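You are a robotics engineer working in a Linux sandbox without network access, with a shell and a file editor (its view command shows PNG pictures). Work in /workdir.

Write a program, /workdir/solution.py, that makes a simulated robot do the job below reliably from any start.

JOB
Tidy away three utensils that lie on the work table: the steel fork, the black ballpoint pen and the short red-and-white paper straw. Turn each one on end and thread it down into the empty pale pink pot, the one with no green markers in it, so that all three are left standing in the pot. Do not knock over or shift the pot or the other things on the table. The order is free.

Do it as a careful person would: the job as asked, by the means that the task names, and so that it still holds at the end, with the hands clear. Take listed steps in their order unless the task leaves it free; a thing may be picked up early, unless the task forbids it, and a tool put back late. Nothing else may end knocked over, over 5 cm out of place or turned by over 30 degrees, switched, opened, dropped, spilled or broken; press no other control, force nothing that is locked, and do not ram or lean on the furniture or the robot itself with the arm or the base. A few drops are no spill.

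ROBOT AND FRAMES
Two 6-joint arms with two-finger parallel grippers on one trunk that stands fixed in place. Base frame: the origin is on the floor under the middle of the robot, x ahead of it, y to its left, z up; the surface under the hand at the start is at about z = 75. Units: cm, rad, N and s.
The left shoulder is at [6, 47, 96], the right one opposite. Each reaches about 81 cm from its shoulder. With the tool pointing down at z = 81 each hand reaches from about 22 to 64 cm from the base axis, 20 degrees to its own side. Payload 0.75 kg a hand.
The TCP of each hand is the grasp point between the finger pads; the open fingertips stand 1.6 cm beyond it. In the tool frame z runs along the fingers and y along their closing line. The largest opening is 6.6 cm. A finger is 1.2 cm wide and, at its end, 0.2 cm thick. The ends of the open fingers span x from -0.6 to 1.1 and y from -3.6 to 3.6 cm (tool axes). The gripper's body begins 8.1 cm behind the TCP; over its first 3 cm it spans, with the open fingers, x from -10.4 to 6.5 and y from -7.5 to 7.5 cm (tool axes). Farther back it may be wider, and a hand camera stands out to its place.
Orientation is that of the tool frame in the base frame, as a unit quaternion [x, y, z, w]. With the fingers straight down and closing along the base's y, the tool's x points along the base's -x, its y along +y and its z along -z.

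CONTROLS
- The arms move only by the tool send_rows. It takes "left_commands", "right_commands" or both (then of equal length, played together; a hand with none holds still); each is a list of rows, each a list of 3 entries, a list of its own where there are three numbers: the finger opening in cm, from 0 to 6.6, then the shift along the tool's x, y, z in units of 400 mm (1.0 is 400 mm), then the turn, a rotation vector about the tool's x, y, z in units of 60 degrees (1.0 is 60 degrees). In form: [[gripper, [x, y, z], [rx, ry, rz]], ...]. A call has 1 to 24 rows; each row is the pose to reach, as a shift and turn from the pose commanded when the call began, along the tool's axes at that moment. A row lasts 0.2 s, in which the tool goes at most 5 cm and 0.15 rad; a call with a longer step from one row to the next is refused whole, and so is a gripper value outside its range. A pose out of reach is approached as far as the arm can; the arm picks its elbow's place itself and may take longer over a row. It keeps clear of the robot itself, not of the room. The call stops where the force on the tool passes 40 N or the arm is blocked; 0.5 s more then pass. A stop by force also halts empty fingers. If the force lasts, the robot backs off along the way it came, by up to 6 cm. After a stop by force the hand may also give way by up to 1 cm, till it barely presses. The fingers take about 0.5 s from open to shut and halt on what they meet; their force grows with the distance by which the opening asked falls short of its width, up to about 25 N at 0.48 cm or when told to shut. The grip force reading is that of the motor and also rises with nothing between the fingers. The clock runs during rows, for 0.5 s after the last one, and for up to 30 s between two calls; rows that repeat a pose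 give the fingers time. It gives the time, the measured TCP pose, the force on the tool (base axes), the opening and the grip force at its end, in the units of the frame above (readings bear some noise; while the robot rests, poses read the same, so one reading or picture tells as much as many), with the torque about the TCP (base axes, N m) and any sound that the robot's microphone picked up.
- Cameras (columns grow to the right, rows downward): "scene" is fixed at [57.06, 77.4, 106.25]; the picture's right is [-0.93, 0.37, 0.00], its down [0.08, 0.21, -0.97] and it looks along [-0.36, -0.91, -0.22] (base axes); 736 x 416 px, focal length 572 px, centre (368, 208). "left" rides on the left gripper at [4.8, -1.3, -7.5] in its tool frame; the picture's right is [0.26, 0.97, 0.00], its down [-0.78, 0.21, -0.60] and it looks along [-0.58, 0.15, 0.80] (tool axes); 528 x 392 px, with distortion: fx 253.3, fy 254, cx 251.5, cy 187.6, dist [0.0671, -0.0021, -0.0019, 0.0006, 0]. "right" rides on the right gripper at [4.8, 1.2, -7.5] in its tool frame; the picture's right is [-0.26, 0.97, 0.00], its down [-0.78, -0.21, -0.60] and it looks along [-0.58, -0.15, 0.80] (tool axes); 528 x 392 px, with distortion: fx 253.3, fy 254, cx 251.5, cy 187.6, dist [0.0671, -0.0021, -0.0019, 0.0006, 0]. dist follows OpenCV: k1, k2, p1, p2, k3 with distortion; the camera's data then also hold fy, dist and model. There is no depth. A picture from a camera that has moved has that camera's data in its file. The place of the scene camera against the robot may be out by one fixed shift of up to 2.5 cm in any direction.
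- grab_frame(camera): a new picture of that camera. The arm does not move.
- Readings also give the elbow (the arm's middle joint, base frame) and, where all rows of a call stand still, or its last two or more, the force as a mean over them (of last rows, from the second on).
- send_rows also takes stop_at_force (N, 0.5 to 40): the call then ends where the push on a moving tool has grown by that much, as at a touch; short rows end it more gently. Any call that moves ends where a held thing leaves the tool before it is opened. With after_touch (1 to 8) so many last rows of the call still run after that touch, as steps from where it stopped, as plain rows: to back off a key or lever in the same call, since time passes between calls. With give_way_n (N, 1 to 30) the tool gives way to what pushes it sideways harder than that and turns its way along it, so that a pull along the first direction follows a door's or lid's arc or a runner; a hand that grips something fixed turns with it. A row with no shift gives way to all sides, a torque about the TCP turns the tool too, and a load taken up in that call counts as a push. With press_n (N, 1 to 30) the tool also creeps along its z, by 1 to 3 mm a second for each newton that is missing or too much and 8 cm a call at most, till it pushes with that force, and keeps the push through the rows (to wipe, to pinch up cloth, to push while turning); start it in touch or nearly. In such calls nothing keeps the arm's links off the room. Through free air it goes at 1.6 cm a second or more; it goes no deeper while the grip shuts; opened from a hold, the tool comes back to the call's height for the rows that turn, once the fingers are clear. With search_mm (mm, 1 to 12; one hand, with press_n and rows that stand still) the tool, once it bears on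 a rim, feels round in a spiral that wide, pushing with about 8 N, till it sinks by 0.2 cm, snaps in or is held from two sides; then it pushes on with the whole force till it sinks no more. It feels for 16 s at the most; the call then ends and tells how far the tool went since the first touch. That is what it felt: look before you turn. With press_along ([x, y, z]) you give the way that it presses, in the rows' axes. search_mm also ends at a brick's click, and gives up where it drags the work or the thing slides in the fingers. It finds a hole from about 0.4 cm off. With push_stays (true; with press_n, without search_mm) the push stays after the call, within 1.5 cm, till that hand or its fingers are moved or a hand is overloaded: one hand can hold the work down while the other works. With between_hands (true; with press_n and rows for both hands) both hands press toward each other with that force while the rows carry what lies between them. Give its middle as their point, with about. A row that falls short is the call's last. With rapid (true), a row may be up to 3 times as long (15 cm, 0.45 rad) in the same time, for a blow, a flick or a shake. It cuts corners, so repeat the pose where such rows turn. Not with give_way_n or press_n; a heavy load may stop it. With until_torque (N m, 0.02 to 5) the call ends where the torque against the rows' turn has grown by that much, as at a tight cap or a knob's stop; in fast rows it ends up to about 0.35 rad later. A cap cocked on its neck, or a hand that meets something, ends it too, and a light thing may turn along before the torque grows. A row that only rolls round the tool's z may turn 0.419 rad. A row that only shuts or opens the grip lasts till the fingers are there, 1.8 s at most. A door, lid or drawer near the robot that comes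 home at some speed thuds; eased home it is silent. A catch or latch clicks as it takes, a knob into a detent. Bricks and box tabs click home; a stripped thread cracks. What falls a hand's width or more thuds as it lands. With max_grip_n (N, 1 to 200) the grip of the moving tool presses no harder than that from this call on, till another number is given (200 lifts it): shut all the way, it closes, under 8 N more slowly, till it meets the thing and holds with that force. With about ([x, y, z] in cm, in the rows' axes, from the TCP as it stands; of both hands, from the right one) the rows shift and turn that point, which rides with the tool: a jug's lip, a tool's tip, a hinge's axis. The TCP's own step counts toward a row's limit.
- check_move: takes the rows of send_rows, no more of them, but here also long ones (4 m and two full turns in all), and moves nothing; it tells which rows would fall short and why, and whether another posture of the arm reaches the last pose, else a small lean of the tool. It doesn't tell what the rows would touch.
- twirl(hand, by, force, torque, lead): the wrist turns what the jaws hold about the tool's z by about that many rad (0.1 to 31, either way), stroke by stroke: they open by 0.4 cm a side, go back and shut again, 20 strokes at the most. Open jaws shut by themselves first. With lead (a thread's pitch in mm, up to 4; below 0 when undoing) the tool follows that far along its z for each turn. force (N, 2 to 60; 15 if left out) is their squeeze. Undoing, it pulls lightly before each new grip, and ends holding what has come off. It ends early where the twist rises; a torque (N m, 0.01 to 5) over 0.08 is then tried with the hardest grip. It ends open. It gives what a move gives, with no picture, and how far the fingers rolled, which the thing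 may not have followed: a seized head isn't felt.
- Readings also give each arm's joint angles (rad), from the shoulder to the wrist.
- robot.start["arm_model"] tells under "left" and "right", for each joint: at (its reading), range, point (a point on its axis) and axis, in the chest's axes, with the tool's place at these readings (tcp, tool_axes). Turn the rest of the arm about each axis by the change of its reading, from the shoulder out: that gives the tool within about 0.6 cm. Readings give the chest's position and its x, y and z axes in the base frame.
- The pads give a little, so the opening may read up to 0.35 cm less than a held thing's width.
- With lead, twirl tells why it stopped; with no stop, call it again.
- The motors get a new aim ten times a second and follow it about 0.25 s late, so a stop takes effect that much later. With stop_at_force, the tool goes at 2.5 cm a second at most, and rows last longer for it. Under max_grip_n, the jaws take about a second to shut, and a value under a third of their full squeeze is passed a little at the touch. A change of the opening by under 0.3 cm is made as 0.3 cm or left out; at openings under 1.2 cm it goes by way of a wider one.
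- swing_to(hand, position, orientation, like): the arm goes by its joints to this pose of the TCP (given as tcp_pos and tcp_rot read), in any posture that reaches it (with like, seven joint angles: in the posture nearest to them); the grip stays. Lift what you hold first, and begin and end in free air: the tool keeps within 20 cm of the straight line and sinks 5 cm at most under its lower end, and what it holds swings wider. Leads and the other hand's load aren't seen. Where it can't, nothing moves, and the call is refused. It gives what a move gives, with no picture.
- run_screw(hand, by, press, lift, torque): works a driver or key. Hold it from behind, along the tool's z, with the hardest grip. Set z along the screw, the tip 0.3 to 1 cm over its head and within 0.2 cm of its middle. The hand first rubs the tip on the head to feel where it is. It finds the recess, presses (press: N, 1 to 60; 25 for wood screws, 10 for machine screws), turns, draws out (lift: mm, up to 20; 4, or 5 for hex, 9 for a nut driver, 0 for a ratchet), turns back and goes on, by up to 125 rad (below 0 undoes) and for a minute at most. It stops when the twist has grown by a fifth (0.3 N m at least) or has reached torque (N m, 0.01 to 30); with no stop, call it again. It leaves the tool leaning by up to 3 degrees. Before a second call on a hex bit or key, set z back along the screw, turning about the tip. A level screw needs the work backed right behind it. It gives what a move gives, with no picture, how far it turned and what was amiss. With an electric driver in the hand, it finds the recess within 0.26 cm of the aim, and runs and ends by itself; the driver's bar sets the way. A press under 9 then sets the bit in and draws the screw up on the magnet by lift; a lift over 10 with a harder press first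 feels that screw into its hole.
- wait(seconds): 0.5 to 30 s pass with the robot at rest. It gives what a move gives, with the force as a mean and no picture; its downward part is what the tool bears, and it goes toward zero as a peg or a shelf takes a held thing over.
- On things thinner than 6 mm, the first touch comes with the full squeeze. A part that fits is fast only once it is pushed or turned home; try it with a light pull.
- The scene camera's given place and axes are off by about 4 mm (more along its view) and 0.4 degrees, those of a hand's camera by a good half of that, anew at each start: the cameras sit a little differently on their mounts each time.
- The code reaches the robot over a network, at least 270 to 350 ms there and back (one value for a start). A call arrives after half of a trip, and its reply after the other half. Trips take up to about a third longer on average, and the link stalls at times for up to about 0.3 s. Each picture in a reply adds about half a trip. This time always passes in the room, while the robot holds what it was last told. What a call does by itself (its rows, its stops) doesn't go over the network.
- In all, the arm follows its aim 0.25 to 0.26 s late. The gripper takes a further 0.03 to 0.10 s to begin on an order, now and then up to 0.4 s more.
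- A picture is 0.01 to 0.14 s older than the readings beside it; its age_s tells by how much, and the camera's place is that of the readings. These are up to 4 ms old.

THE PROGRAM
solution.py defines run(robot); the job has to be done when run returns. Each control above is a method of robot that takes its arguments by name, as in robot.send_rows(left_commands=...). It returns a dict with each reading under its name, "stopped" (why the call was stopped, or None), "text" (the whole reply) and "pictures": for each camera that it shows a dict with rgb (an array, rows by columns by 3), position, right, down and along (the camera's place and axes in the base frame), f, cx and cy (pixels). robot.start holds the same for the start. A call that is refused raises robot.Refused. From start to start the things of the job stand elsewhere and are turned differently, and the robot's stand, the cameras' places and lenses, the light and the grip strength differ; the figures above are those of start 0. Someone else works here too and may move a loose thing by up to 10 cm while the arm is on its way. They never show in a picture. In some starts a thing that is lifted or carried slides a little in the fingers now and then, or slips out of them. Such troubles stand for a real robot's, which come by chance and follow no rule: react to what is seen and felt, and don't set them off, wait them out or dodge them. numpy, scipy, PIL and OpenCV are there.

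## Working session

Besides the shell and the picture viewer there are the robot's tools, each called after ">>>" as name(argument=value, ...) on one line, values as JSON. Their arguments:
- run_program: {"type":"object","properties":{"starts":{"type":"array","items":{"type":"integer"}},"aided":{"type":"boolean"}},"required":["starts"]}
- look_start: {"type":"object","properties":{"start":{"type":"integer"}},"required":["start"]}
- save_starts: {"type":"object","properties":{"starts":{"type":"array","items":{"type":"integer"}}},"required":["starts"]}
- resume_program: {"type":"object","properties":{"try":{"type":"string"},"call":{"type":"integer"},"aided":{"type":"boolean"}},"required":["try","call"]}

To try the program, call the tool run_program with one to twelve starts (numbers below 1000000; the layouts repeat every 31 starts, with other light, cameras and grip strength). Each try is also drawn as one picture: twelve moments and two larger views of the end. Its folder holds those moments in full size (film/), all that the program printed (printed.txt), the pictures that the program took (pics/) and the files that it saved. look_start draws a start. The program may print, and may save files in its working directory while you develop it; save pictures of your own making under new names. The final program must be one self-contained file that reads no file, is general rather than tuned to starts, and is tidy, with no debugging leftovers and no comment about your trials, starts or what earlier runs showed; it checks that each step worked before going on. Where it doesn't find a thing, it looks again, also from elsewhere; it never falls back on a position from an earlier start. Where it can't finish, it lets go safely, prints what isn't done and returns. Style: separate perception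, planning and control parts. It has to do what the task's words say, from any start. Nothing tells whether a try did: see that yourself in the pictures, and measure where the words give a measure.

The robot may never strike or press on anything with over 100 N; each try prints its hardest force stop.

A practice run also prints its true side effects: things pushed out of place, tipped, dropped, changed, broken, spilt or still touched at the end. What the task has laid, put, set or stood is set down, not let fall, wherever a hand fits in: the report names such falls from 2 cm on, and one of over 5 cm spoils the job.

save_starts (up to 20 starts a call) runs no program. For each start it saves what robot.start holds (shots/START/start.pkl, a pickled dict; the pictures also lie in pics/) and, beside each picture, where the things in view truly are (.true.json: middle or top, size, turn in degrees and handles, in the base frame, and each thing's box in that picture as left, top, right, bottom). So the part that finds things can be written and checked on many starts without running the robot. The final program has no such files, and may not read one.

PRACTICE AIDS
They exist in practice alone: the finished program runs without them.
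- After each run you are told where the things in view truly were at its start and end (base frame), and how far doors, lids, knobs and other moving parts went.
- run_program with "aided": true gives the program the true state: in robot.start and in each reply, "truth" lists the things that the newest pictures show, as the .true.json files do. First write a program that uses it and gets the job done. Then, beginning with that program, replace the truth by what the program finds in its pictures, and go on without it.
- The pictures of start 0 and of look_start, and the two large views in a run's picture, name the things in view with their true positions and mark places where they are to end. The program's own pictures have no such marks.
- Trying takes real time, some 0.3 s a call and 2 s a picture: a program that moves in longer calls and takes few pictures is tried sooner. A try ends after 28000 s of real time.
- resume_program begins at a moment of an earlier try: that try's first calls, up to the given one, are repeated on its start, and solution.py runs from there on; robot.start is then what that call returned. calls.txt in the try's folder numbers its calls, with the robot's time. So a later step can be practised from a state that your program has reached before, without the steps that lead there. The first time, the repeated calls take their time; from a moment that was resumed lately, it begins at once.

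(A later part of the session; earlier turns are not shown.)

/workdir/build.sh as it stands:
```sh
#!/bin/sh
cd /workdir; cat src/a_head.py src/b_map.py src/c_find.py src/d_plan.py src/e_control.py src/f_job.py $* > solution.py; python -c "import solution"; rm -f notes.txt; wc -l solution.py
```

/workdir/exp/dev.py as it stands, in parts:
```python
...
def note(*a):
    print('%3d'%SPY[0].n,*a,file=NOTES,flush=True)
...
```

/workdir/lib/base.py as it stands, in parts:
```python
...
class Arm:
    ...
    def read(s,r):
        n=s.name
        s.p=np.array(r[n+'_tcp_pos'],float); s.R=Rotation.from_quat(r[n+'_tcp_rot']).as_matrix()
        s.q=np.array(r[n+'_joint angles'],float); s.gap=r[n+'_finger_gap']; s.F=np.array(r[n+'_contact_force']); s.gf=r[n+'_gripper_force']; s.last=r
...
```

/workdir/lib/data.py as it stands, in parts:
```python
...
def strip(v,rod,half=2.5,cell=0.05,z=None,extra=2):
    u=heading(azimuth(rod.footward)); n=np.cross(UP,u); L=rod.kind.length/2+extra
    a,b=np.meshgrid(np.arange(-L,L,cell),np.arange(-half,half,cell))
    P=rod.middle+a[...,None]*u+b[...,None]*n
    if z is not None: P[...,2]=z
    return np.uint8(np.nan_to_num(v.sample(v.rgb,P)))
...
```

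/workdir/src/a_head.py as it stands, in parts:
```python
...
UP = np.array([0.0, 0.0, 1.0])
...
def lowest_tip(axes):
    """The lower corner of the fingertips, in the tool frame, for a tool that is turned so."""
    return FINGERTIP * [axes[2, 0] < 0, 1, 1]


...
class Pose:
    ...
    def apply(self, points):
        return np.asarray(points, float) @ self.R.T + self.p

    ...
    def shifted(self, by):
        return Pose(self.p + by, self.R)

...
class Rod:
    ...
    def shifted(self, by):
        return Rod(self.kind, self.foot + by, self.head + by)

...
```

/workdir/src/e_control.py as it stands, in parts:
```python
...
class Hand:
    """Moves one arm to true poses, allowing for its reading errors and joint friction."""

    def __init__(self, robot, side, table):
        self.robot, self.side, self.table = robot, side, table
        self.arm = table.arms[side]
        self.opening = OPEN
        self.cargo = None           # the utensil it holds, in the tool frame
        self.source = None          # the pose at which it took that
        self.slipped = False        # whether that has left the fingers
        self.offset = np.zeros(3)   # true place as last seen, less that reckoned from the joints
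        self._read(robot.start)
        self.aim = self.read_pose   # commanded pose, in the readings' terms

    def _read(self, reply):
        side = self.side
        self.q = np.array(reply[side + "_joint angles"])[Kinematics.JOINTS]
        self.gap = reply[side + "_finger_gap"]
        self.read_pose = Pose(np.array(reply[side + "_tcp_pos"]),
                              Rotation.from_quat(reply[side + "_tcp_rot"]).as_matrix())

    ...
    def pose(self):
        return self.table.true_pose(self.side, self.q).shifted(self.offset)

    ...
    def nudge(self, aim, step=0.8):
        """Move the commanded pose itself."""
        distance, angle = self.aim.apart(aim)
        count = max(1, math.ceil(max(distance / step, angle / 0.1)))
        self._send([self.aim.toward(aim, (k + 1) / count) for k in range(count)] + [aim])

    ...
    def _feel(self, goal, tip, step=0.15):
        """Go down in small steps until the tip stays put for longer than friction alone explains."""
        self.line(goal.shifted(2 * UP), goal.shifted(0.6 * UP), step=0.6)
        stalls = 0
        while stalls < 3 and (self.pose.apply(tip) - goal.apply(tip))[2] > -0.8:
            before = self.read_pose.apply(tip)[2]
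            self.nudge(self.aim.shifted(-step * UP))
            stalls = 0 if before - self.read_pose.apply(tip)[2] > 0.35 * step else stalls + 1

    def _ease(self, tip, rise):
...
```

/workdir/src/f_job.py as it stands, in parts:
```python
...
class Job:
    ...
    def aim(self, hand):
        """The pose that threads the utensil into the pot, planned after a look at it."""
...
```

>>> resume_program(try="048_start431", call=117)

```text
start 431: the program ran to its end; ended at 246 s after 0 calls; force stops 0; side effects: fork is still touched; picture: runs/055_start431/film.png
truly, at the start (base frame, cm): fork middle [45.1, -8.5, 75.8], turned 0.0 degrees; pot top [26.9, 17.9, 75.7], turned 56.0 degrees; ballpoint pen middle [32.4, 39.4, 75.4], turned 129.0 degrees; paper straw middle [53.9, 10.4, 75.6], turned 73.0 degrees; ink pad middle [51.0, 52.5, 75.8], turned -90.0 degrees; rubber stamp middle [44.5, 63.5, 78.9], turned -90.0 degrees; pen pot middle [26.9, 17.9, 79.4], turned 56.0 degrees; used glove middle [54.1, 24.8, 76.4]; dial middle [47.0, 72.5, 79.8], turned to 0.0 degrees (shut 0.0, open 355.0); scent menu middle [57.0, 24.7, 75.1], turned -88.0 degrees; gift card middle [56.0, 64.5, 75.0], turned -86.0 degrees; kitchen timer middle [47.0, 72.5, 76.7], turned -90.0 degrees; record card middle [54.8, -3.6, 75.1], turned -88.0 degrees; metal sheet middle [58.3, 17.4, 75.0], turned -89.0 degrees; putty lump middle [73.4, 44.5, 75.8], turned -34.0 degrees; portion cup middle [74.3, 43.5, 76.3], turned -90.0 degrees
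truly, at the end (base frame, cm): fork middle [20.1, 14.9, 99.1], turned -90.0 degrees; pot top [26.9, 17.9, 75.7], turned 56.0 degrees; ballpoint pen middle [28.5, 17.6, 82.3], turned 164.0 degrees; paper straw middle [27.8, 17.0, 80.5], turned -16.0 degrees; pen pot middle [26.9, 17.9, 79.4], turned 56.0 degrees; rubber stamp middle [44.5, 63.5, 78.9], turned -90.0 degrees; ink pad middle [51.0, 52.5, 75.8], turned -90.0 degrees; dial middle [47.0, 72.5, 79.8], turned to 0.0 degrees (shut 0.0, open 355.0); kitchen timer middle [47.0, 72.5, 76.7], turned -90.0 degrees; used glove middle [54.4, 24.6, 76.4]; gift card middle [56.0, 64.5, 75.0], turned -86.0 degrees
truly, parts that move: dial turns from 0 (shut) to 355 (open) degrees: 0 at the start, 0 to 0 on the way, 0 at the end; spray button slides from 0 (shut) to 4 (open) mm: -0 at the start, -0 to -0 on the way, -0 at the end
{'right_tcp_pos': [19.9, 14.73, 100.02], 'right_tcp_rot': [0.649, 0.728, 0.171, -0.136], 'right_contact_force': [-7.2, -29.8, -8.1], 'right_torque': [0.07, -0.16, 0.02], 'right_finger_gap': 0.75, 'right_gripper_force': 27.2, 'right_joint angles': [1.323, 0.775, 0.0, 0.634, 0.084, 1.299, 2.775], 'right_elbow': [12.2, -22.5, 113.2]} None
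```

>>> resume_program(try="048_start431", call=119)

```text
start 431: the program ran to its end; ended at 251 s after 0 calls; force stops 0; side effects: fork is still touched; fork does not stay where it was left; picture: runs/056_start431/film.png
truly, at the start (base frame, cm): fork middle [45.1, -8.5, 75.8], turned 0.0 degrees; pot top [26.9, 17.9, 75.7], turned 56.0 degrees; ballpoint pen middle [32.4, 39.4, 75.4], turned 129.0 degrees; paper straw middle [53.9, 10.4, 75.6], turned 73.0 degrees; ink pad middle [51.0, 52.5, 75.8], turned -90.0 degrees; rubber stamp middle [44.5, 63.5, 78.9], turned -90.0 degrees; pen pot middle [26.9, 17.9, 79.4], turned 56.0 degrees; used glove middle [54.1, 24.8, 76.4]; dial middle [47.0, 72.5, 79.8], turned to 0.0 degrees (shut 0.0, open 355.0); scent menu middle [57.0, 24.7, 75.1], turned -88.0 degrees; gift card middle [56.0, 64.5, 75.0], turned -86.0 degrees; kitchen timer middle [47.0, 72.5, 76.7], turned -90.0 degrees; record card middle [54.8, -3.6, 75.1], turned -88.0 degrees; metal sheet middle [58.3, 17.4, 75.0], turned -89.0 degrees; putty lump middle [73.4, 44.5, 75.8], turned -34.0 degrees; portion cup middle [74.3, 43.5, 76.3], turned -90.0 degrees
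truly, at the end (base frame, cm): fork middle [25.7, 20.3, 94.2], turned -89.0 degrees; pot top [26.9, 17.9, 75.7], turned 56.0 degrees; ballpoint pen middle [28.5, 17.6, 82.3], turned 164.0 degrees; pen pot middle [26.9, 17.9, 79.4], turned 56.0 degrees; used glove middle [54.4, 24.6, 76.4]; rubber stamp middle [44.5, 63.5, 78.9], turned -90.0 degrees; scent menu middle [57.3, 24.4, 75.1], turned -87.0 degrees; ink pad middle [51.0, 52.5, 75.8], turned -90.0 degrees; metal sheet middle [58.3, 17.4, 75.0], turned -89.0 degrees; instruction card middle [59.1, 11.0, 75.2], turned -90.0 degrees; dial middle [47.0, 72.5, 79.8], turned to 0.0 degrees (shut 0.0, open 355.0); scent menu middle [59.6, 11.7, 75.1], turned -91.0 degrees; record card middle [54.8, -3.5, 75.1], turned -88.0 degrees; kitchen timer middle [47.0, 72.5, 76.7], turned -90.0 degrees; gift card middle [56.0, 64.5, 75.0], turned -86.0 degrees
truly, parts that move: dial turns from 0 (shut) to 355 (open) degrees: 0 at the start, 0 to 0 on the way, 0 at the end
{'right_tcp_pos': [25.19, 19.75, 94.7], 'right_tcp_rot': [0.595, 0.68, 0.327, -0.278], 'right_contact_force': [2.5, 5.3, 6.3], 'right_torque': [-0.28, 0.16, 0.16], 'right_finger_gap': 0.75, 'right_gripper_force': 27.2, 'right_joint angles': [1.216, 0.775, 0.0, 0.995, 0.499, 0.571, 2.344], 'right_elbow': [14.8, -23.3, 113.3]} None
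```

>>> resume_program(try="047_start421", call=122)

```text
start 421: the program ran to its end; ended at 248 s after 0 calls; force stops 1, the hardest at 40 N; side effects: fork is still touched; picture: runs/057_start421/film.png
truly, at the start (base frame, cm): fork middle [45.1, -13.5, 75.8], turned 0.0 degrees; pot top [30.6, 11.5, 75.7], turned 89.0 degrees; ballpoint pen middle [37.6, 16.5, 75.4], turned -89.0 degrees; paper straw middle [59.2, 4.2, 75.6], turned -45.0 degrees; used glove middle [54.1, 19.8, 76.4]; scent menu middle [57.0, 19.7, 75.1], turned -88.0 degrees; ink pad middle [51.0, 47.5, 75.8], turned -90.0 degrees; pen pot middle [30.6, 11.5, 79.4], turned 89.0 degrees; metal sheet middle [58.3, 12.4, 75.0], turned -89.0 degrees; scent menu middle [59.0, 7.0, 75.1], turned -91.0 degrees; instruction card middle [58.5, 6.3, 75.2], turned -90.0 degrees; mixing glass middle [74.1, 19.6, 83.2], turned -90.0 degrees; rubber stamp middle [44.5, 58.5, 78.9], turned -90.0 degrees; putty lump middle [73.5, 39.4, 75.8], turned -34.0 degrees; putty lump middle [74.5, 37.2, 75.9], turned 16.0 degrees; portion cup middle [74.3, 38.5, 76.3], turned -90.0 degrees
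truly, at the end (base frame, cm): fork middle [23.2, 14.1, 100.0], turned -135.0 degrees; pot top [30.6, 11.5, 75.7], turned 89.0 degrees; ballpoint pen middle [32.1, 12.2, 82.2], turned -163.0 degrees; paper straw middle [32.0, 11.0, 80.5], turned -179.0 degrees; pen pot middle [30.6, 11.5, 79.4], turned 89.0 degrees; rubber stamp middle [44.5, 58.5, 78.9], turned -90.0 degrees; dial middle [47.0, 67.5, 79.8], turned to 0.0 degrees (shut 0.0, open 355.0); ink pad middle [51.0, 47.5, 75.8], turned -90.0 degrees; kitchen timer middle [47.0, 67.5, 76.7], turned -90.0 degrees; used glove middle [54.2, 19.7, 76.4]; gift card middle [56.0, 59.5, 75.0], turned -86.0 degrees; scent menu middle [57.1, 19.6, 75.1], turned -88.0 degrees; metal sheet middle [58.3, 12.3, 75.0], turned -89.0 degrees; instruction card middle [58.6, 6.2, 75.2], turned -90.0 degrees
truly, parts that move: dial turns from 0 (shut) to 355 (open) degrees: 0 at the start, 0 to 0 on the way, 0 at the end; spray button slides from 0 (shut) to 4 (open) mm: -0 at the start, -0 to -0 on the way, -0 at the end
{'right_tcp_pos': [22.19, 13.58, 101.03], 'right_tcp_rot': [0.902, 0.371, 0.192, -0.108], 'right_contact_force': [-6.3, -32.7, -10.5], 'right_torque': [0.41, -0.04, 0.13], 'right_finger_gap': 0.78, 'right_gripper_force': 32.3, 'right_joint angles': [1.372, 0.796, 0.0, 0.562, -0.197, 1.384, -2.553], 'right_elbow': [11.08, -21.89, 112.7]} stopped in row 4 (right hand): the force on the tool passed its limit at 40 N (the readings are from after the stop); the commanded pose is now the measured one
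```

>>> resume_program(try="046_start408", call=78)

```text
start 408: the program ran to its end; ended at 165 s after 0 calls; force stops 1, the hardest at 43 N; side effects: none; picture: runs/058_start408/film.png
truly, at the start (base frame, cm): fork middle [45.1, -3.5, 75.8], turned 0.0 degrees; pot top [37.9, 14.2, 75.7], turned 69.0 degrees; ballpoint pen middle [35.0, 41.1, 75.4], turned 9.0 degrees; paper straw middle [55.9, 16.1, 75.6], turned -165.0 degrees; pen pot middle [37.9, 14.2, 79.4], turned 69.0 degrees; used glove middle [54.1, 29.8, 76.4]; record card middle [54.8, 1.4, 75.1], turned -88.0 degrees; scent menu middle [57.0, 29.7, 75.1], turned -88.0 degrees; metal sheet middle [58.3, 22.4, 75.0], turned -89.0 degrees; jigger middle [67.3, -0.3, 79.3], turned -90.0 degrees; instruction card middle [58.5, 16.3, 75.2], turned -90.0 degrees; scent menu middle [59.0, 17.0, 75.1], turned -91.0 degrees; ink pad middle [51.0, 57.5, 75.8], turned -90.0 degrees; spray button middle [67.5, -24.4, 85.4], slid to -0.0 (shut 0.0, open 0.4); spray head middle [67.5, -24.4, 80.1], turned -50.0 degrees; mixing glass middle [74.1, 29.6, 83.2], turned -90.0 degrees
truly, at the end (base frame, cm): fork middle [45.1, -3.5, 75.8], turned 0.0 degrees; pot top [37.9, 14.2, 75.7], turned 69.0 degrees; ballpoint pen middle [35.0, 41.1, 75.4], turned 9.0 degrees; paper straw middle [39.0, 14.1, 80.4], turned 1.0 degrees; ink pad middle [51.0, 57.5, 75.8], turned -90.0 degrees; used glove middle [54.2, 29.7, 76.4]; scent menu middle [57.3, 29.6, 75.1], turned -88.0 degrees; pen pot middle [37.9, 14.2, 79.4], turned 69.0 degrees; rubber stamp middle [44.5, 68.5, 78.9], turned -90.0 degrees; metal sheet middle [58.4, 22.3, 75.0], turned -89.0 degrees; scent menu middle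 [59.3, 16.9, 75.1], turned -92.0 degrees; instruction card middle [58.7, 16.2, 75.2], turned -91.0 degrees; gift card middle [56.0, 69.5, 75.0], turned -86.0 degrees; kitchen timer middle [47.0, 77.5, 76.7], turned -90.0 degrees; dial middle [47.0, 77.5, 79.8], turned to 0.0 degrees (shut 0.0, open 355.0); putty lump middle [73.5, 49.4, 75.8], turned -34.0 degrees
truly, parts that move: spray button slides from 0 (shut) to 4 (open) mm: -0 at the start, -0 to -0 on the way, -0 at the end; dial turns from 0 (shut) to 355 (open) degrees: 0 at the start, 0 to 0 on the way, 0 at the end
{'right_tcp_pos': [28.13, -50.93, 106.27], 'right_tcp_rot': [0.009, 1.0, -0.027, 0.009], 'right_contact_force': [0.7, 0.4, -1.0], 'right_torque': [-0.01, 0.01, -0.04], 'right_finger_gap': 6.6, 'right_gripper_force': 0.1, 'right_joint angles': [-0.129, -0.461, 0.0, 2.009, -0.052, 1.571, -0.113], 'right_elbow': [-1.89, -46.01, 125.48]} stopped in row 2 (left hand): the force on the tool passed its limit at 43 N (the readings are from after the stop); the commanded pose is now the measured one
```

```bash
cd /workdir && cat src/a_head.py src/b_map.py src/c_find.py src/d_plan.py src/e_control.py src/f_job.py > solution.py && cat >> solution.py <<'E'
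def run(robot):
    np.set_printoptions(suppress=True, precision=2, linewidth=200)
    r=robot.start
    def show(r):
        P=Pose(np.array(r['left_tcp_pos']),Rotation.from_quat(r['left_tcp_rot']).as_matrix())
        print('tip',P.apply(lowest_tip(P.R)),'q',r['left_joint angles'],'F',r['left_contact_force'],r.get('stopped')); return P
    P=show(r)
    for k in range(9):
        d=(P.R.T@np.array([0,0,-0.15])/40).tolist()
        r=robot.send_rows(left_commands=[[3.0,d,[0,0,0]]]*2); show(r)
        if r['stopped']: break
E
sed -n 66,80p runs/046_start408/calls.txt | tr '\n' ';'
python - <<'E'
import glob,re,numpy as np
F=[]
for f in sorted(glob.glob('/workdir/runs/*/notes.txt')):
    if int(f.split('/')[3][:3])<20: continue
    for l in open(f):
        m=re.search(r'touch \[(.*?)\] (ease|back) \[(.*?)\] F (\[.*?\])',l)
        if m: F.append(np.linalg.norm(eval(m.group(4))))
        if 'STOPPED' in l and 'force' in l: print(f,l[:120].strip())
print(np.percentile(F,[50,90,99,100]))
E
```

```text
66 149.7 s send_rows;67 151.3 s send_rows;68 152.6 s send_rows;69 152.9 s grab_frame;70 154.8 s send_rows;71 156.1 s send_rows;72 157.3 s send_rows;73 158.6 s send_rows;74 159.8 s send_rows;75 161.1 s send_rows;76 162.3 s send_rows;77 163.6 s send_rows;78 165.0 s send_rows;79 167.8 s send_rows;80 168.9 s swing_to;/workdir/runs/020_start63/notes.txt 368 send_rows STOPPED stopped in row 2 (right hand): the force on the tool passed its limit at 40 N (the readings are fr
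/workdir/runs/020_start75/notes.txt 89 send_rows STOPPED stopped in row 1 (right hand): the force on the tool passed its limit at 40 N (the readings are fr
/workdir/runs/020_start75/notes.txt 386 send_rows STOPPED stopped in row 3 (right hand): the force on the tool passed its limit at 56 N (the readings are fr
/workdir/runs/021_start63/notes.txt 108 send_rows STOPPED stopped in row 4 (left hand): the force on the tool passed its limit at 40 N (the readings are fro
/workdir/runs/021_start63/notes.txt 159 send_rows STOPPED stopped in row 3 (left hand): the force on the tool passed its limit at 40 N (the readings are fro
/workdir/runs/021_start69/notes.txt 268 send_rows STOPPED stopped in row 5 (right hand): the force on the tool passed its limit at 58 N (the readings are fr
/workdir/runs/021_start69/notes.txt 430 send_rows STOPPED stopped in row 12 (right hand): the force on the tool passed its limit at 48 N (the readings are f
/workdir/runs/021_start71/notes.txt 267 send_rows STOPPED stopped in row 4 (right hand): the force on the tool passed its limit at 40 N (the readings are fr
/workdir/runs/023_start93/notes.txt 57 STOPPED forced drop [55.07  4.11 87.06]
/workdir/runs/023_start93/notes.txt 111 STOPPED forced drop [19.37 19.62 86.28]
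/workdir/runs/023_start93/notes.txt 165 STOPPED forced drop [53.73 -6.82 86.61]
/workdir/runs/023_start93/notes.txt 191 STOPPED forced drop [ 27.35 -12.4   88.41]
/workdir/runs/023_start94/notes.txt 60 STOPPED forced drop [34.87 10.08 86.69]
/workdir/runs/023_start94/notes.txt 92 STOPPED forced drop [32.55  6.05 90.33]
/workdir/runs/023_start94/notes.txt 128 STOPPED forced drop [36.79 -4.01 88.8 ]
/workdir/runs/023_start94/notes.txt 196 STOPPED forced drop [33.81 11.05 87.16]
/workdir/runs/023_start95/notes.txt 56 STOPPED forced drop [56.28  9.99 87.08]
/workdir/runs/023_start95/notes.txt 115 STOPPED forced drop [38.57 21.05 86.07]
/workdir/runs/023_start95/notes.txt 173 STOPPED forced drop [25.42 16.96 85.12]
/workdir/runs/023_start97/notes.txt 59 STOPPED forced drop [43.33 -3.62 86.25]
/workdir/runs/023_start97/notes.txt 124 STOPPED forced drop [27.36 -0.01 86.49]
/workdir/runs/023_start97/notes.txt 167 STOPPED forced drop [22.43  4.91 90.79]
/workdir/runs/023_start97/notes.txt 250 STOPPED forced drop [21.65 -6.33 91.02]
/workdir/runs/023_start98/notes.txt 56 STOPPED forced drop [29.96  7.92 86.21]
/workdir/runs/023_start98/notes.txt 110 send_rows STOPPED stopped in row 2 (left hand): the force on the tool passed its limit at 49 N (the readings are fro
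/workdir/runs/023_start98/notes.txt 136 STOPPED forced drop [35.61 11.39 87.6 ]
/workdir/runs/023_start98/notes.txt 194 STOPPED forced drop [33.1   5.18 91.39]
/workdir/runs/023_start98/notes.txt 220 STOPPED forced drop [31.57  5.02 91.27]
/workdir/runs/023_start99/notes.txt 60 STOPPED forced drop [17.33 -7.71 86.54]
/workdir/runs/023_start99/notes.txt 86 send_rows STOPPED stopped in row 2 (right hand): the force on the tool passed its limit at 40 N (the readings are fr
/workdir/runs/023_start99/notes.txt 142 STOPPED forced drop [19.16 10.85 88.35]
/workdir/runs/023_start99/notes.txt 196 STOPPED forced drop [39.17  4.32 89.36]
/workdir/runs/023_start99/notes.txt 251 STOPPED forced drop [23.93 -1.65 84.96]
/workdir/runs/024_start101/notes.txt 189 send_rows STOPPED stopped in row 19 (left hand): the force on the tool passed its limit at 40 N (the readings are fr
/workdir/runs/024_start101/notes.txt 226 send_rows STOPPED stopped in row 4 (left hand): the force on the tool passed its limit at 40 N (the readings are fro
/workdir/runs/025_start101/notes.txt 246 send_rows STOPPED stopped in row 1 (left hand): the force on the tool passed its limit at 40 N (the readings are fro
/workdir/runs/026_start110/notes.txt 116 send_rows STOPPED stopped in row 1 (right hand): the force on the tool passed its limit at 40 N (the readings are fr
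/workdir/runs/028_start129/notes.txt 83 send_rows STOPPED stopped in row 2 (left hand): the force on the tool passed its limit at 43 N (the readings are fro
/workdir/runs/034_start159/notes.txt 106 send_rows STOPPED stopped in row 1 (left hand): the force on the tool passed its limit at 47 N (the readings are fro
/workdir/runs/044_start133/notes.txt 122 STOPPED forced drop [0.65 7.41 4.84]
/workdir/runs/044_start136/notes.txt 114 STOPPED forced drop [10.25  1.    4.36]
/workdir/runs/044_start139/notes.txt 119 STOPPED forced drop [ -4.99 -11.62   7.05]
/workdir/runs/044_start142/notes.txt 127 send_rows STOPPED stopped in row 3 (right hand): the force on the tool passed its limit at 40 N (the readings are fr
/workdir/runs/044_start142/notes.txt 128 send_rows STOPPED stopped in row 4 (right hand): the force on the tool passed its limit at 40 N (the readings are fr
/workdir/runs/044_start142/notes.txt 218 STOPPED forced drop [-1.21  0.15 -0.14]
/workdir/runs/044_start146/notes.txt 124 STOPPED forced drop [-1.47  1.15  4.33]
[ 9.7642204  18.3752551  28.58841097 31.81980515]
```

>>> resume_program(try="046_start408", call=71)

```text
start 408: the program ran to its end; ended at 166 s after 8 calls; force stops 1, the hardest at 48 N; side effects: none; picture: runs/059_start408/film.png
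truly, at the start (base frame, cm): fork middle [45.1, -3.5, 75.8], turned 0.0 degrees; pot top [37.9, 14.2, 75.7], turned 69.0 degrees; ballpoint pen middle [35.0, 41.1, 75.4], turned 9.0 degrees; paper straw middle [55.9, 16.1, 75.6], turned -165.0 degrees; pen pot middle [37.9, 14.2, 79.4], turned 69.0 degrees; used glove middle [54.1, 29.8, 76.4]; record card middle [54.8, 1.4, 75.1], turned -88.0 degrees; scent menu middle [57.0, 29.7, 75.1], turned -88.0 degrees; metal sheet middle [58.3, 22.4, 75.0], turned -89.0 degrees; jigger middle [67.3, -0.3, 79.3], turned -90.0 degrees; instruction card middle [58.5, 16.3, 75.2], turned -90.0 degrees; scent menu middle [59.0, 17.0, 75.1], turned -91.0 degrees; ink pad middle [51.0, 57.5, 75.8], turned -90.0 degrees; spray button middle [67.5, -24.4, 85.4], slid to -0.0 (shut 0.0, open 0.4); spray head middle [67.5, -24.4, 80.1], turned -50.0 degrees; mixing glass middle [74.1, 29.6, 83.2], turned -90.0 degrees
truly, at the end (base frame, cm): fork middle [45.1, -3.5, 75.8], turned 0.0 degrees; pot top [37.9, 14.2, 75.7], turned 69.0 degrees; ballpoint pen middle [35.0, 41.1, 75.4], turned 9.0 degrees; paper straw middle [39.0, 14.1, 80.4], turned 1.0 degrees; ink pad middle [51.0, 57.5, 75.8], turned -90.0 degrees; used glove middle [54.2, 29.7, 76.4]; scent menu middle [57.3, 29.6, 75.1], turned -88.0 degrees; pen pot middle [37.9, 14.2, 79.4], turned 69.0 degrees; rubber stamp middle [44.5, 68.5, 78.9], turned -90.0 degrees; metal sheet middle [58.4, 22.3, 75.0], turned -89.0 degrees; scent menu middle [59.3, 16.9, 75.1], turned -92.0 degrees; instruction card middle [58.7, 16.2, 75.2], turned -91.0 degrees; gift card middle [56.0, 69.5, 75.0], turned -86.0 degrees; kitchen timer middle [47.0, 77.5, 76.7], turned -90.0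 degrees; dial middle [47.0, 77.5, 79.8], turned to 0.0 degrees (shut 0.0, open 355.0); putty lump middle [73.5, 49.4, 75.8], turned -34.0 degrees
truly, parts that move: spray button slides from 0 (shut) to 4 (open) mm: -0 at the start, -0 to -0 on the way, -0 at the end; dial turns from 0 (shut) to 355 (open) degrees: 0 at the start, 0 to 0 on the way, 0 at the end
tip [33.65 41.57 75.54] q [0.377, 0.225, 0.0, 2.695, -2.295, 0.349, 2.854] F [-7.1, 3.1, 7.6] None
tip [33.7  41.57 75.41] q [0.377, 0.232, 0.0, 2.695, -2.307, 0.356, 2.869] F [-6.4, 3.7, 8.9] None
tip [33.67 41.55 75.22] q [0.377, 0.243, 0.0, 2.693, -2.323, 0.361, 2.887] F [-6.1, 3.5, 7.6] None
tip [33.73 41.55 75.11] q [0.377, 0.25, 0.0, 2.693, -2.339, 0.367, 2.902] F [-4.0, 3.2, 7.6] None
tip [33.73 41.53 74.96] q [0.379, 0.257, 0.0, 2.691, -2.353, 0.372, 2.918] F [-6.0, 2.9, 12.0] None
tip [33.77 41.52 74.95] q [0.379, 0.258, 0.0, 2.691, -2.36, 0.375, 2.932] F [-9.8, 2.8, 20.4] None
tip [33.82 41.52 74.93] q [0.379, 0.26, 0.0, 2.693, -2.365, 0.379, 2.941] F [-13.4, 2.8, 26.8] None
tip [33.83 41.52 74.92] q [0.379, 0.262, 0.0, 2.693, -2.372, 0.382, 2.948] F [-17.5, 3.3, 32.8] None
tip [33.8  41.55 74.95] q [0.377, 0.26, 0.0, 2.695, -2.372, 0.382, 2.95] F [-8.8, -0.4, 6.3] stopped in row 2 (left hand): the force on the tool passed its limit at 48 N (the readings are from after the stop); the commanded pose is now the measured one
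```

```bash
cd /workdir && python - <<'E'
p='src/e_control.py'; s=open(p).read()
old='''        self.gap = reply[side + "_finger_gap"]
'''
new='''        self.gap = reply[side + "_finger_gap"]
        self.force = np.array(reply[side + "_contact_force"])
'''
assert s.count(old)==1; s=s.replace(old,new)
old='''        while stalls < 3 and (self.pose.apply(tip) - goal.apply(tip))[2] > -0.8:
            before = self.read_pose.apply(tip)[2]
            self.nudge(self.aim.shifted(-step * UP))
            stalls = 0 if before - self.read_pose.apply(tip)[2] > 0.35 * step else stalls + 1
'''
new='''        while not self._landed(stalls, (self.pose.apply(tip) - goal.apply(tip))[2]):
            before = self.read_pose.apply(tip)[2]
            self.nudge(self.aim.shifted(-step * UP))
            stalls = 0 if before - self.read_pose.apply(tip)[2] > 0.35 * step else stalls + 1
        if stalls > self.STALLS:
            self.nudge(self.aim.shifted((stalls - self.STALLS) * step * UP))

    def _landed(self, stalls, height):
        """Whether a tip that stands still is down. Over the expected surface, a light push may be mere friction."""
        if height < -0.8 or (stalls and self.force[2] > self.FIRM_PUSH):
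            return True
        light = self.force[2] < self.LIGHT_PUSH and np.linalg.norm(self.force) < self.FIRM_PUSH
        return stalls >= self.STALLS * (2 if light and height > 0.15 and not self.cargo else 1)
'''
assert s.count(old)==1; s=s.replace(old,new)
old='''    """Moves one arm to true poses, allowing for its reading errors and joint friction."""

'''
new='''    """Moves one arm to true poses, allowing for its reading errors and joint friction."""

    STALLS = 3                      # steps without headway that mean a touch
    LIGHT_PUSH, FIRM_PUSH = 12, 24  # N as read, the joints' friction included

'''
assert s.count(old)==1; s=s.replace(old,new)
open(p,'w').write(s)
E
cat > exp/landed.py <<'E'
_landed=Hand._landed
FZ=[]
def landed(self,stalls,height):
    r=_landed(self,stalls,height); FZ.append('%d:%.2f/%.0f'%(stalls,height,self.force[2]))
    if r: note('  feel',' '.join(FZ),'|F| %.0f'%np.linalg.norm(self.force)); FZ.clear()
    return r
Hand._landed=landed
E
./build.sh exp/dev.py exp/landed.py; awk 'length>120' src/*.py
```

```text
1952 solution.py
```

>>> run_program(starts=[424,408,314,11,104,66])

```text
start 424: the program ran to its end; ended at 277 s after 131 calls; force stops 0; side effects: none; picture: runs/060_start424/film.png
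truly, at the start (base frame, cm): fork middle [45.1, -8.5, 75.8], turned 0.0 degrees; pot top [27.5, 6.8, 75.7], turned -180.0 degrees; ballpoint pen middle [32.8, 21.5, 75.4], turned 20.0 degrees; paper straw middle [62.3, 14.3, 75.6], turned -159.0 degrees; pen pot middle [27.5, 6.8, 79.4], turned -180.0 degrees; used glove middle [54.1, 24.8, 76.4]; scent menu middle [57.0, 24.7, 75.1], turned -88.0 degrees; metal sheet middle [58.3, 17.4, 75.0], turned -89.0 degrees; record card middle [54.8, -3.6, 75.1], turned -88.0 degrees; instruction card middle [58.5, 11.3, 75.2], turned -90.0 degrees; scent menu middle [59.0, 12.0, 75.1], turned -91.0 degrees; jigger middle [67.3, -5.3, 79.3], turned -90.0 degrees; scent strip middle [68.2, 9.1, 75.2], turned 95.0 degrees; mixing glass middle [74.1, 24.6, 83.2], turned -90.0 degrees; ink pad middle [51.0, 52.5, 75.8], turned -90.0 degrees; spray button middle [67.5, -29.4, 85.4], slid to -0.0 (shut 0.0, open 0.4)
truly, at the end (base frame, cm): fork middle [29.6, 7.2, 83.4], turned -147.0 degrees; pot top [27.5, 6.8, 75.7], turned -180.0 degrees; ballpoint pen middle [29.0, 7.6, 82.3], turned 21.0 degrees; paper straw middle [29.1, 6.7, 80.6], turned 3.0 degrees
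truly, parts that move: spray button slides from 0 (shut) to 4 (open) mm: -0 at the start, -0 to -0 on the way, -0 at the end; dial turns from 0 (shut) to 355 (open) degrees: 0 at the start, 0 to 0 on the way, 0 at the end
All three stand in the pot.

start 408: the program ran to its end; ended at 259 s after 121 calls; force stops 0; side effects: none; picture: runs/060_start408/film.png
truly, at the start (base frame, cm): fork middle [45.1, -3.5, 75.8], turned 0.0 degrees; pot top [37.9, 14.2, 75.7], turned 69.0 degrees; ballpoint pen middle [35.0, 41.1, 75.4], turned 9.0 degrees; paper straw middle [55.9, 16.1, 75.6], turned -165.0 degrees; pen pot middle [37.9, 14.2, 79.4], turned 69.0 degrees; used glove middle [54.1, 29.8, 76.4]; record card middle [54.8, 1.4, 75.1], turned -88.0 degrees; scent menu middle [57.0, 29.7, 75.1], turned -88.0 degrees; metal sheet middle [58.3, 22.4, 75.0], turned -89.0 degrees; jigger middle [67.3, -0.3, 79.3], turned -90.0 degrees; instruction card middle [58.5, 16.3, 75.2], turned -90.0 degrees; scent menu middle [59.0, 17.0, 75.1], turned -91.0 degrees; ink pad middle [51.0, 57.5, 75.8], turned -90.0 degrees; spray button middle [67.5, -24.4, 85.4], slid to -0.0 (shut 0.0, open 0.4); spray head middle [67.5, -24.4, 80.1], turned -50.0 degrees; mixing glass middle [74.1, 29.6, 83.2], turned -90.0 degrees
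truly, at the end (base frame, cm): fork middle [39.5, 12.2, 83.1], turned 144.0 degrees; pot top [37.9, 14.2, 75.7], turned 69.0 degrees; ballpoint pen middle [39.7, 13.7, 82.4], turned -167.0 degrees; paper straw middle [37.9, 11.8, 80.6], turned -7.0 degrees; metal sheet middle [57.9, -58.8, 75.1], turned -93.0 degrees; used glove middle [54.2, 29.6, 76.4]
truly, parts that move: spray button slides from 0 (shut) to 4 (open) mm: -0 at the start, -0 to -0 on the way, -0 at the end; dial turns from 0 (shut) to 355 (open) degrees: 0 at the start, 0 to 0 on the way, 0 at the end
All three stand in the pot.

start 314: the program ran to its end; ended at 292 s after 132 calls; force stops 0; side effects: none; picture: runs/060_start314/film.png
truly, at the start (base frame, cm): fork middle [45.1, -8.5, 75.8], turned 0.0 degrees; pot top [28.4, 0.6, 75.7], turned 109.0 degrees; ballpoint pen middle [35.6, 34.3, 75.4], turned 178.0 degrees; paper straw middle [60.4, 12.4, 75.6], turned 64.0 degrees; pen pot middle [28.4, 0.6, 79.4], turned 109.0 degrees; used glove middle [54.1, 24.8, 76.4]; scent menu middle [57.0, 24.7, 75.1], turned -88.0 degrees; ink pad middle [51.0, 52.5, 75.8], turned -90.0 degrees; metal sheet middle [58.3, 17.4, 75.0], turned -89.0 degrees; record card middle [54.8, -3.6, 75.1], turned -88.0 degrees; rubber stamp middle [44.5, 63.5, 78.9], turned -90.0 degrees; scent menu middle [59.0, 12.0, 75.1], turned -91.0 degrees; instruction card middle [58.5, 11.3, 75.2], turned -90.0 degrees; mixing glass middle [74.1, 24.6, 83.2], turned -90.0 degrees
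truly, at the end (base frame, cm): fork middle [30.8, 1.6, 82.9], turned -165.0 degrees; pot top [28.4, 0.6, 75.7], turned 109.0 degrees; ballpoint pen middle [30.6, 0.2, 82.8], turned 174.0 degrees; paper straw middle [29.1, -0.9, 80.6], turned -96.0 degrees; rubber stamp middle [44.5, 63.5, 78.9], turned -90.0 degrees; ink pad middle [51.0, 52.5, 75.8], turned -90.0 degrees; dial middle [47.0, 72.5, 79.8], turned to 0.0 degrees (shut 0.0, open 355.0); kitchen timer middle [47.0, 72.5, 76.7], turned -90.0 degrees; gift card middle [56.0, 64.5, 75.0], turned -86.0 degrees
truly, parts that move: dial turns from 0 (shut) to 355 (open) degrees: 0 at the start, 0 to 0 on the way, 0 at the end; spray button slides from 0 (shut) to 4 (open) mm: -0 at the start, -0 to -0 on the way, -0 at the end
All three stand in the pot.

start 11: the program ran to its end; ended at 268 s after 125 calls; force stops 0; side effects: none; picture: runs/060_start11/film.png
truly, at the start (base frame, cm): fork middle [50.1, -3.5, 75.8], turned 0.0 degrees; pot top [34.4, 9.5, 75.7], turned 172.0 degrees; ballpoint pen middle [38.5, 26.3, 75.4], turned 160.0 degrees; paper straw middle [58.8, 17.7, 75.6], turned -84.0 degrees; pen pot middle [34.4, 9.5, 79.4], turned 172.0 degrees; used glove middle [59.1, 29.8, 76.4]; record card middle [59.8, 1.4, 75.1], turned -88.0 degrees; scent menu middle [62.0, 29.7, 75.1], turned -88.0 degrees; metal sheet middle [63.3, 22.4, 75.0], turned -89.0 degrees; instruction card middle [63.5, 16.3, 75.2], turned -90.0 degrees; scent menu middle [64.0, 17.0, 75.1], turned -91.0 degrees; jigger middle [72.3, -0.2, 79.3], turned -90.0 degrees; ink pad middle [56.0, 57.5, 75.8], turned -90.0 degrees; mixing glass middle [79.1, 29.6, 83.2], turned -90.0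 degrees
truly, at the end (base frame, cm): fork middle [35.9, 11.5, 83.0], turned -129.0 degrees; pot top [34.4, 9.5, 75.7], turned 172.0 degrees; ballpoint pen middle [36.2, 8.4, 82.9], turned -2.0 degrees; paper straw middle [35.7, 9.8, 80.5], turned -128.0 degrees
truly, parts that move: spray button slides from 0 (shut) to 4 (open) mm: -0 at the start, -0 to -0 on the way, -0 at the end; dial turns from 0 (shut) to 355 (open) degrees: 0 at the start, 0 to 0 on the way, 0 at the end
All three stand in the pot.

start 104: the program ran to its end; ended at 276 s after 129 calls; force stops 0; side effects: none; picture: runs/060_start104/film.png
truly, at the start (base frame, cm): fork middle [50.1, -3.5, 75.8], turned 0.0 degrees; pot top [34.4, 9.5, 75.7], turned 172.0 degrees; ballpoint pen middle [38.5, 26.3, 75.4], turned 160.0 degrees; paper straw middle [58.8, 17.7, 75.6], turned -84.0 degrees; pen pot middle [34.4, 9.5, 79.4], turned 172.0 degrees; used glove middle [59.1, 29.8, 76.4]; record card middle [59.8, 1.4, 75.1], turned -88.0 degrees; scent menu middle [62.0, 29.7, 75.1], turned -88.0 degrees; metal sheet middle [63.3, 22.4, 75.0], turned -89.0 degrees; ink pad middle [56.0, 57.5, 75.8], turned -90.0 degrees; instruction card middle [63.5, 16.3, 75.2], turned -90.0 degrees; scent menu middle [64.0, 17.0, 75.1], turned -91.0 degrees; jigger middle [72.3, -0.2, 79.3], turned -90.0 degrees; rubber stamp middle [49.5, 68.5, 78.9], turned -90.0 degrees
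truly, at the end (base frame, cm): fork middle [36.1, 11.4, 82.9], turned -133.0 degrees; pot top [34.4, 9.5, 75.7], turned 172.0 degrees; ballpoint pen middle [33.9, 7.5, 82.5], turned -62.0 degrees; paper straw middle [35.3, 9.1, 80.2], turned -126.0 degrees; rubber stamp middle [49.5, 68.5, 78.9], turned -90.0 degrees; ink pad middle [56.0, 57.5, 75.8], turned -90.0 degrees
truly, parts that move: spray button slides from 0 (shut) to 4 (open) mm: -0 at the start, -0 to -0 on the way, -0 at the end; dial turns from 0 (shut) to 355 (open) degrees: 0 at the start, 0 to 0 on the way, 0 at the end
All three stand in the pot.

start 66: the program ran to its end; ended at 307 s after 143 calls; force stops 0; side effects: none; picture: runs/060_start66/film.png
truly, at the start (base frame, cm): fork middle [45.1, -8.5, 75.8], turned 0.0 degrees; pot top [28.4, 0.6, 75.7], turned 109.0 degrees; ballpoint pen middle [35.6, 34.3, 75.4], turned 178.0 degrees; paper straw middle [60.4, 12.4, 75.6], turned 64.0 degrees; pen pot middle [28.4, 0.6, 79.4], turned 109.0 degrees; used glove middle [54.1, 24.8, 76.4]; record card middle [54.8, -3.6, 75.1], turned -88.0 degrees; scent menu middle [57.0, 24.7, 75.1], turned -88.0 degrees; metal sheet middle [58.3, 17.4, 75.0], turned -89.0 degrees; instruction card middle [58.5, 11.3, 75.2], turned -90.0 degrees; scent menu middle [59.0, 12.0, 75.1], turned -91.0 degrees; ink pad middle [51.0, 52.5, 75.8], turned -90.0 degrees; jigger middle [67.3, -5.3, 79.3], turned -90.0 degrees; mixing glass middle [74.1, 24.6, 83.2], turned -90.0 degrees; scent strip middle [68.2, 9.1, 75.2], turned 95.0 degrees; spray button middle [67.5, -29.4, 85.4], slid to -0.0 (shut 0.0, open 0.4)
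truly, at the end (base frame, cm): fork middle [26.8, 2.6, 82.9], turned -48.0 degrees; pot top [28.4, 0.6, 75.7], turned 109.0 degrees; ballpoint pen middle [26.6, -0.3, 82.4], turned -118.0 degrees; paper straw middle [27.8, -1.0, 80.6], turned -93.0 degrees; ink pad middle [51.0, 52.5, 75.8], turned -90.0 degrees
truly, parts that move: spray button slides from 0 (shut) to 4 (open) mm: -0 at the start, -0 to -0 on the way, -0 at the end; dial turns from 0 (shut) to 355 (open) degrees: 0 at the start, 0 to 0 on the way, 0 at the end
straw: the left arm was stopped: stopped in row 4 (left hand): the held thing left the tool; the commanded pose is now the measured one
All three stand in the pot.
```

```bash
cd /workdir && for s in 424 408 314 11 104 66; do echo == $s; grep -E "grasp|feel|closed|STOPPED| lay " runs/060_start$s/notes.txt | cut -c1-200; done
```

```text
== 424
 40 grasp straw  left lean 35 cant 0 skew -0 cost 5.4
 55   feel 0:0.53/7 1:0.56/5 0:0.44/6 0:0.35/5 0:0.09/5 0:0.05/5 0:-0.02/6 1:-0.03/5 2:-0.10/8 3:-0.16/9 |F| 28
 57   closed 0.66
 71 grasp pen  left lean 40 cant 0 skew -0 cost 0.9
 84   feel 0:0.37/6 0:0.24/6 0:0.12/6 1:0.03/4 0:-0.17/5 0:-0.25/6 1:-0.25/8 2:-0.25/11 3:-0.25/14 |F| 18
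 86   closed 0.66
100 grasp fork  right lean 35 cant 0 skew 0 cost 5.5
112   feel 0:0.70/7 0:0.49/6 0:0.28/6 1:0.37/7 0:0.10/6 1:0.18/7 2:0.11/8 3:0.12/11 |F| 17
114   closed 0.77
== 408
 40 grasp straw  left lean 15 cant 0 skew 0 cost 10.0
 49   feel 0:0.39/6 0:0.24/5 0:0.08/6 1:0.08/8 2:0.09/9 3:0.10/8 |F| 10
 51   closed 0.66
 65 grasp pen  left lean 30 cant 0 skew -0 cost 7.3
 78   feel 0:0.75/7 0:0.56/7 0:0.41/8 0:0.26/7 1:0.25/7 0:-0.00/9 1:-0.06/15 2:-0.08/24 3:-0.06/29 |F| 32
 80   closed 0.66
 94 grasp fork  left lean 40 cant 0 skew 0 cost 6.8
106   feel 0:0.54/6 0:0.34/6 1:0.39/5 0:0.08/6 1:0.10/5 2:0.08/5 3:0.08/8 |F| 8
108   closed 0.81
== 314
 40 grasp straw  left lean 23 cant 21 skew 0 cost 19.6
 53   feel 0:0.75/6 1:0.77/5 0:0.52/6 0:0.47/5 0:0.38/5 0:0.12/4 0:0.02/6 1:-0.07/8 2:-0.03/8 3:0.00/9 |F| 20
 54   closed 0.63
 69 grasp pen  left lean 35 cant 0 skew 0 cost 3.3
 84   feel 0:0.48/6 0:0.36/5 0:0.24/6 0:0.12/5 0:-0.06/5 1:-0.12/5 0:-0.18/9 1:-0.18/12 2:-0.18/14 3:-0.18/18 |F| 23
 86   closed 0.66
101 grasp fork  right lean 40 cant 0 skew 0 cost 4.3
116   feel 0:1.09/6 0:0.78/4 0:0.53/6 0:0.27/7 0:0.16/6 0:0.02/6 1:-0.08/6 0:-0.13/8 1:-0.10/11 2:-0.08/10 3:-0.16/13 |F| 18
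118   closed 0.75
== 11
 40 grasp straw  left lean 30 cant 0 skew -0 cost 4.2
 51   feel 0:0.35/5 1:0.41/6 2:0.44/7 3:0.32/6 4:0.32/8 5:0.37/10 6:0.38/10 |F| 15
 54   closed 0.66
 67 grasp pen  left lean 40 cant 0 skew 0 cost 4.4
 80   feel 0:0.91/8 0:0.79/8 0:0.59/9 0:0.46/8 0:0.32/9 0:0.16/9 0:0.00/8 1:0.02/15 2:-0.05/17 3:-0.05/18 |F| 20
 82   closed 0.66
 97 grasp fork  right lean 35 cant 0 skew 0 cost 8.0
110   feel 0:0.69/4 0:0.48/5 1:0.49/5 0:0.25/6 0:0.17/5 0:-0.02/5 0:-0.11/6 1:-0.15/7 2:-0.13/8 3:-0.11/12 |F| 23
112   closed 0.76
== 104
 40 grasp straw  left lean 30 cant 0 skew 0 cost 4.2
 52   feel 0:0.45/5 1:0.47/7 2:0.42/6 3:0.43/8 4:0.44/8 5:0.36/9 6:0.42/11 |F| 20
 55   closed 0.68
 68 grasp pen  left lean 40 cant 0 skew 0 cost 10.1
 81   feel 0:0.82/9 0:0.74/9 0:0.48/9 0:0.39/9 0:0.30/9 0:0.07/11 1:0.04/13 2:0.03/18 3:0.06/23 |F| 27
 83   closed 0.68
 98 grasp fork  right lean 35 cant 0 skew 0 cost 11.0
114   feel 0:0.54/6 1:0.48/5 0:0.44/5 0:0.15/7 0:0.09/5 0:-0.06/5 0:-0.17/6 0:-0.46/6 1:-0.38/6 2:-0.46/7 3:-0.47/9 |F| 16
116   closed 0.77
== 66
 40 grasp straw  left lean 23 cant 21 skew 0 cost 19.6
 48   feel 0:0.66/5 0:0.45/6 1:0.46/6 2:0.48/7 3:0.50/7 |F| 25
 49 send_rows STOPPED stopped in row 4 (left hand): the held thing left the tool; the commanded pose is now the measured one
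 54 grasp straw  left lean 23 cant 21 skew 0 cost 20.7
 65   feel 0:0.63/6 0:0.58/6 1:0.53/6 0:0.30/5 1:0.37/7 2:0.33/8 3:0.30/8 |F| 27
 66   closed 0.64
 83 grasp pen  left lean 30 cant 0 skew -0 cost 2.5
 95   feel 0:0.82/7 0:0.73/7 0:0.63/8 0:0.43/7 0:0.33/7 0:0.19/6 1:0.17/15 2:0.15/22 3:0.12/30 |F| 34
 97   closed 0.66
113 grasp fork  right lean 35 cant 0 skew 0 cost 10.1
129   feel 0:0.46/6 0:0.33/6 0:0.15/6 1:0.06/6 0:-0.10/7 0:-0.25/5 1:-0.33/6 0:-0.36/6 1:-0.39/10 2:-0.38/11 3:-0.37/14 |F| 21
131   closed 0.79
```

```bash
cd /workdir && python - <<'E'
p='src/e_control.py'; s=open(p).read()
old='''    LIGHT_PUSH, FIRM_PUSH = 12, 24  # N as read, the joints' friction included
'''
new='''    LIGHT_PUSH, FIRM_PUSH = 12, 24  # N upward as read, the joints' friction included
    NEAR_STOP = 33                  # N in any direction: the robot stops the arm a little beyond
'''
assert s.count(old)==1; s=s.replace(old,new)
old='''np.linalg.norm(self.force) < self.FIRM_PUSH'''
assert s.count(old)==1; s=s.replace(old,'np.linalg.norm(self.force) < self.NEAR_STOP')
open(p,'w').write(s)
E
./build.sh exp/dev.py exp/landed.py
```

```text
1953 solution.py
```

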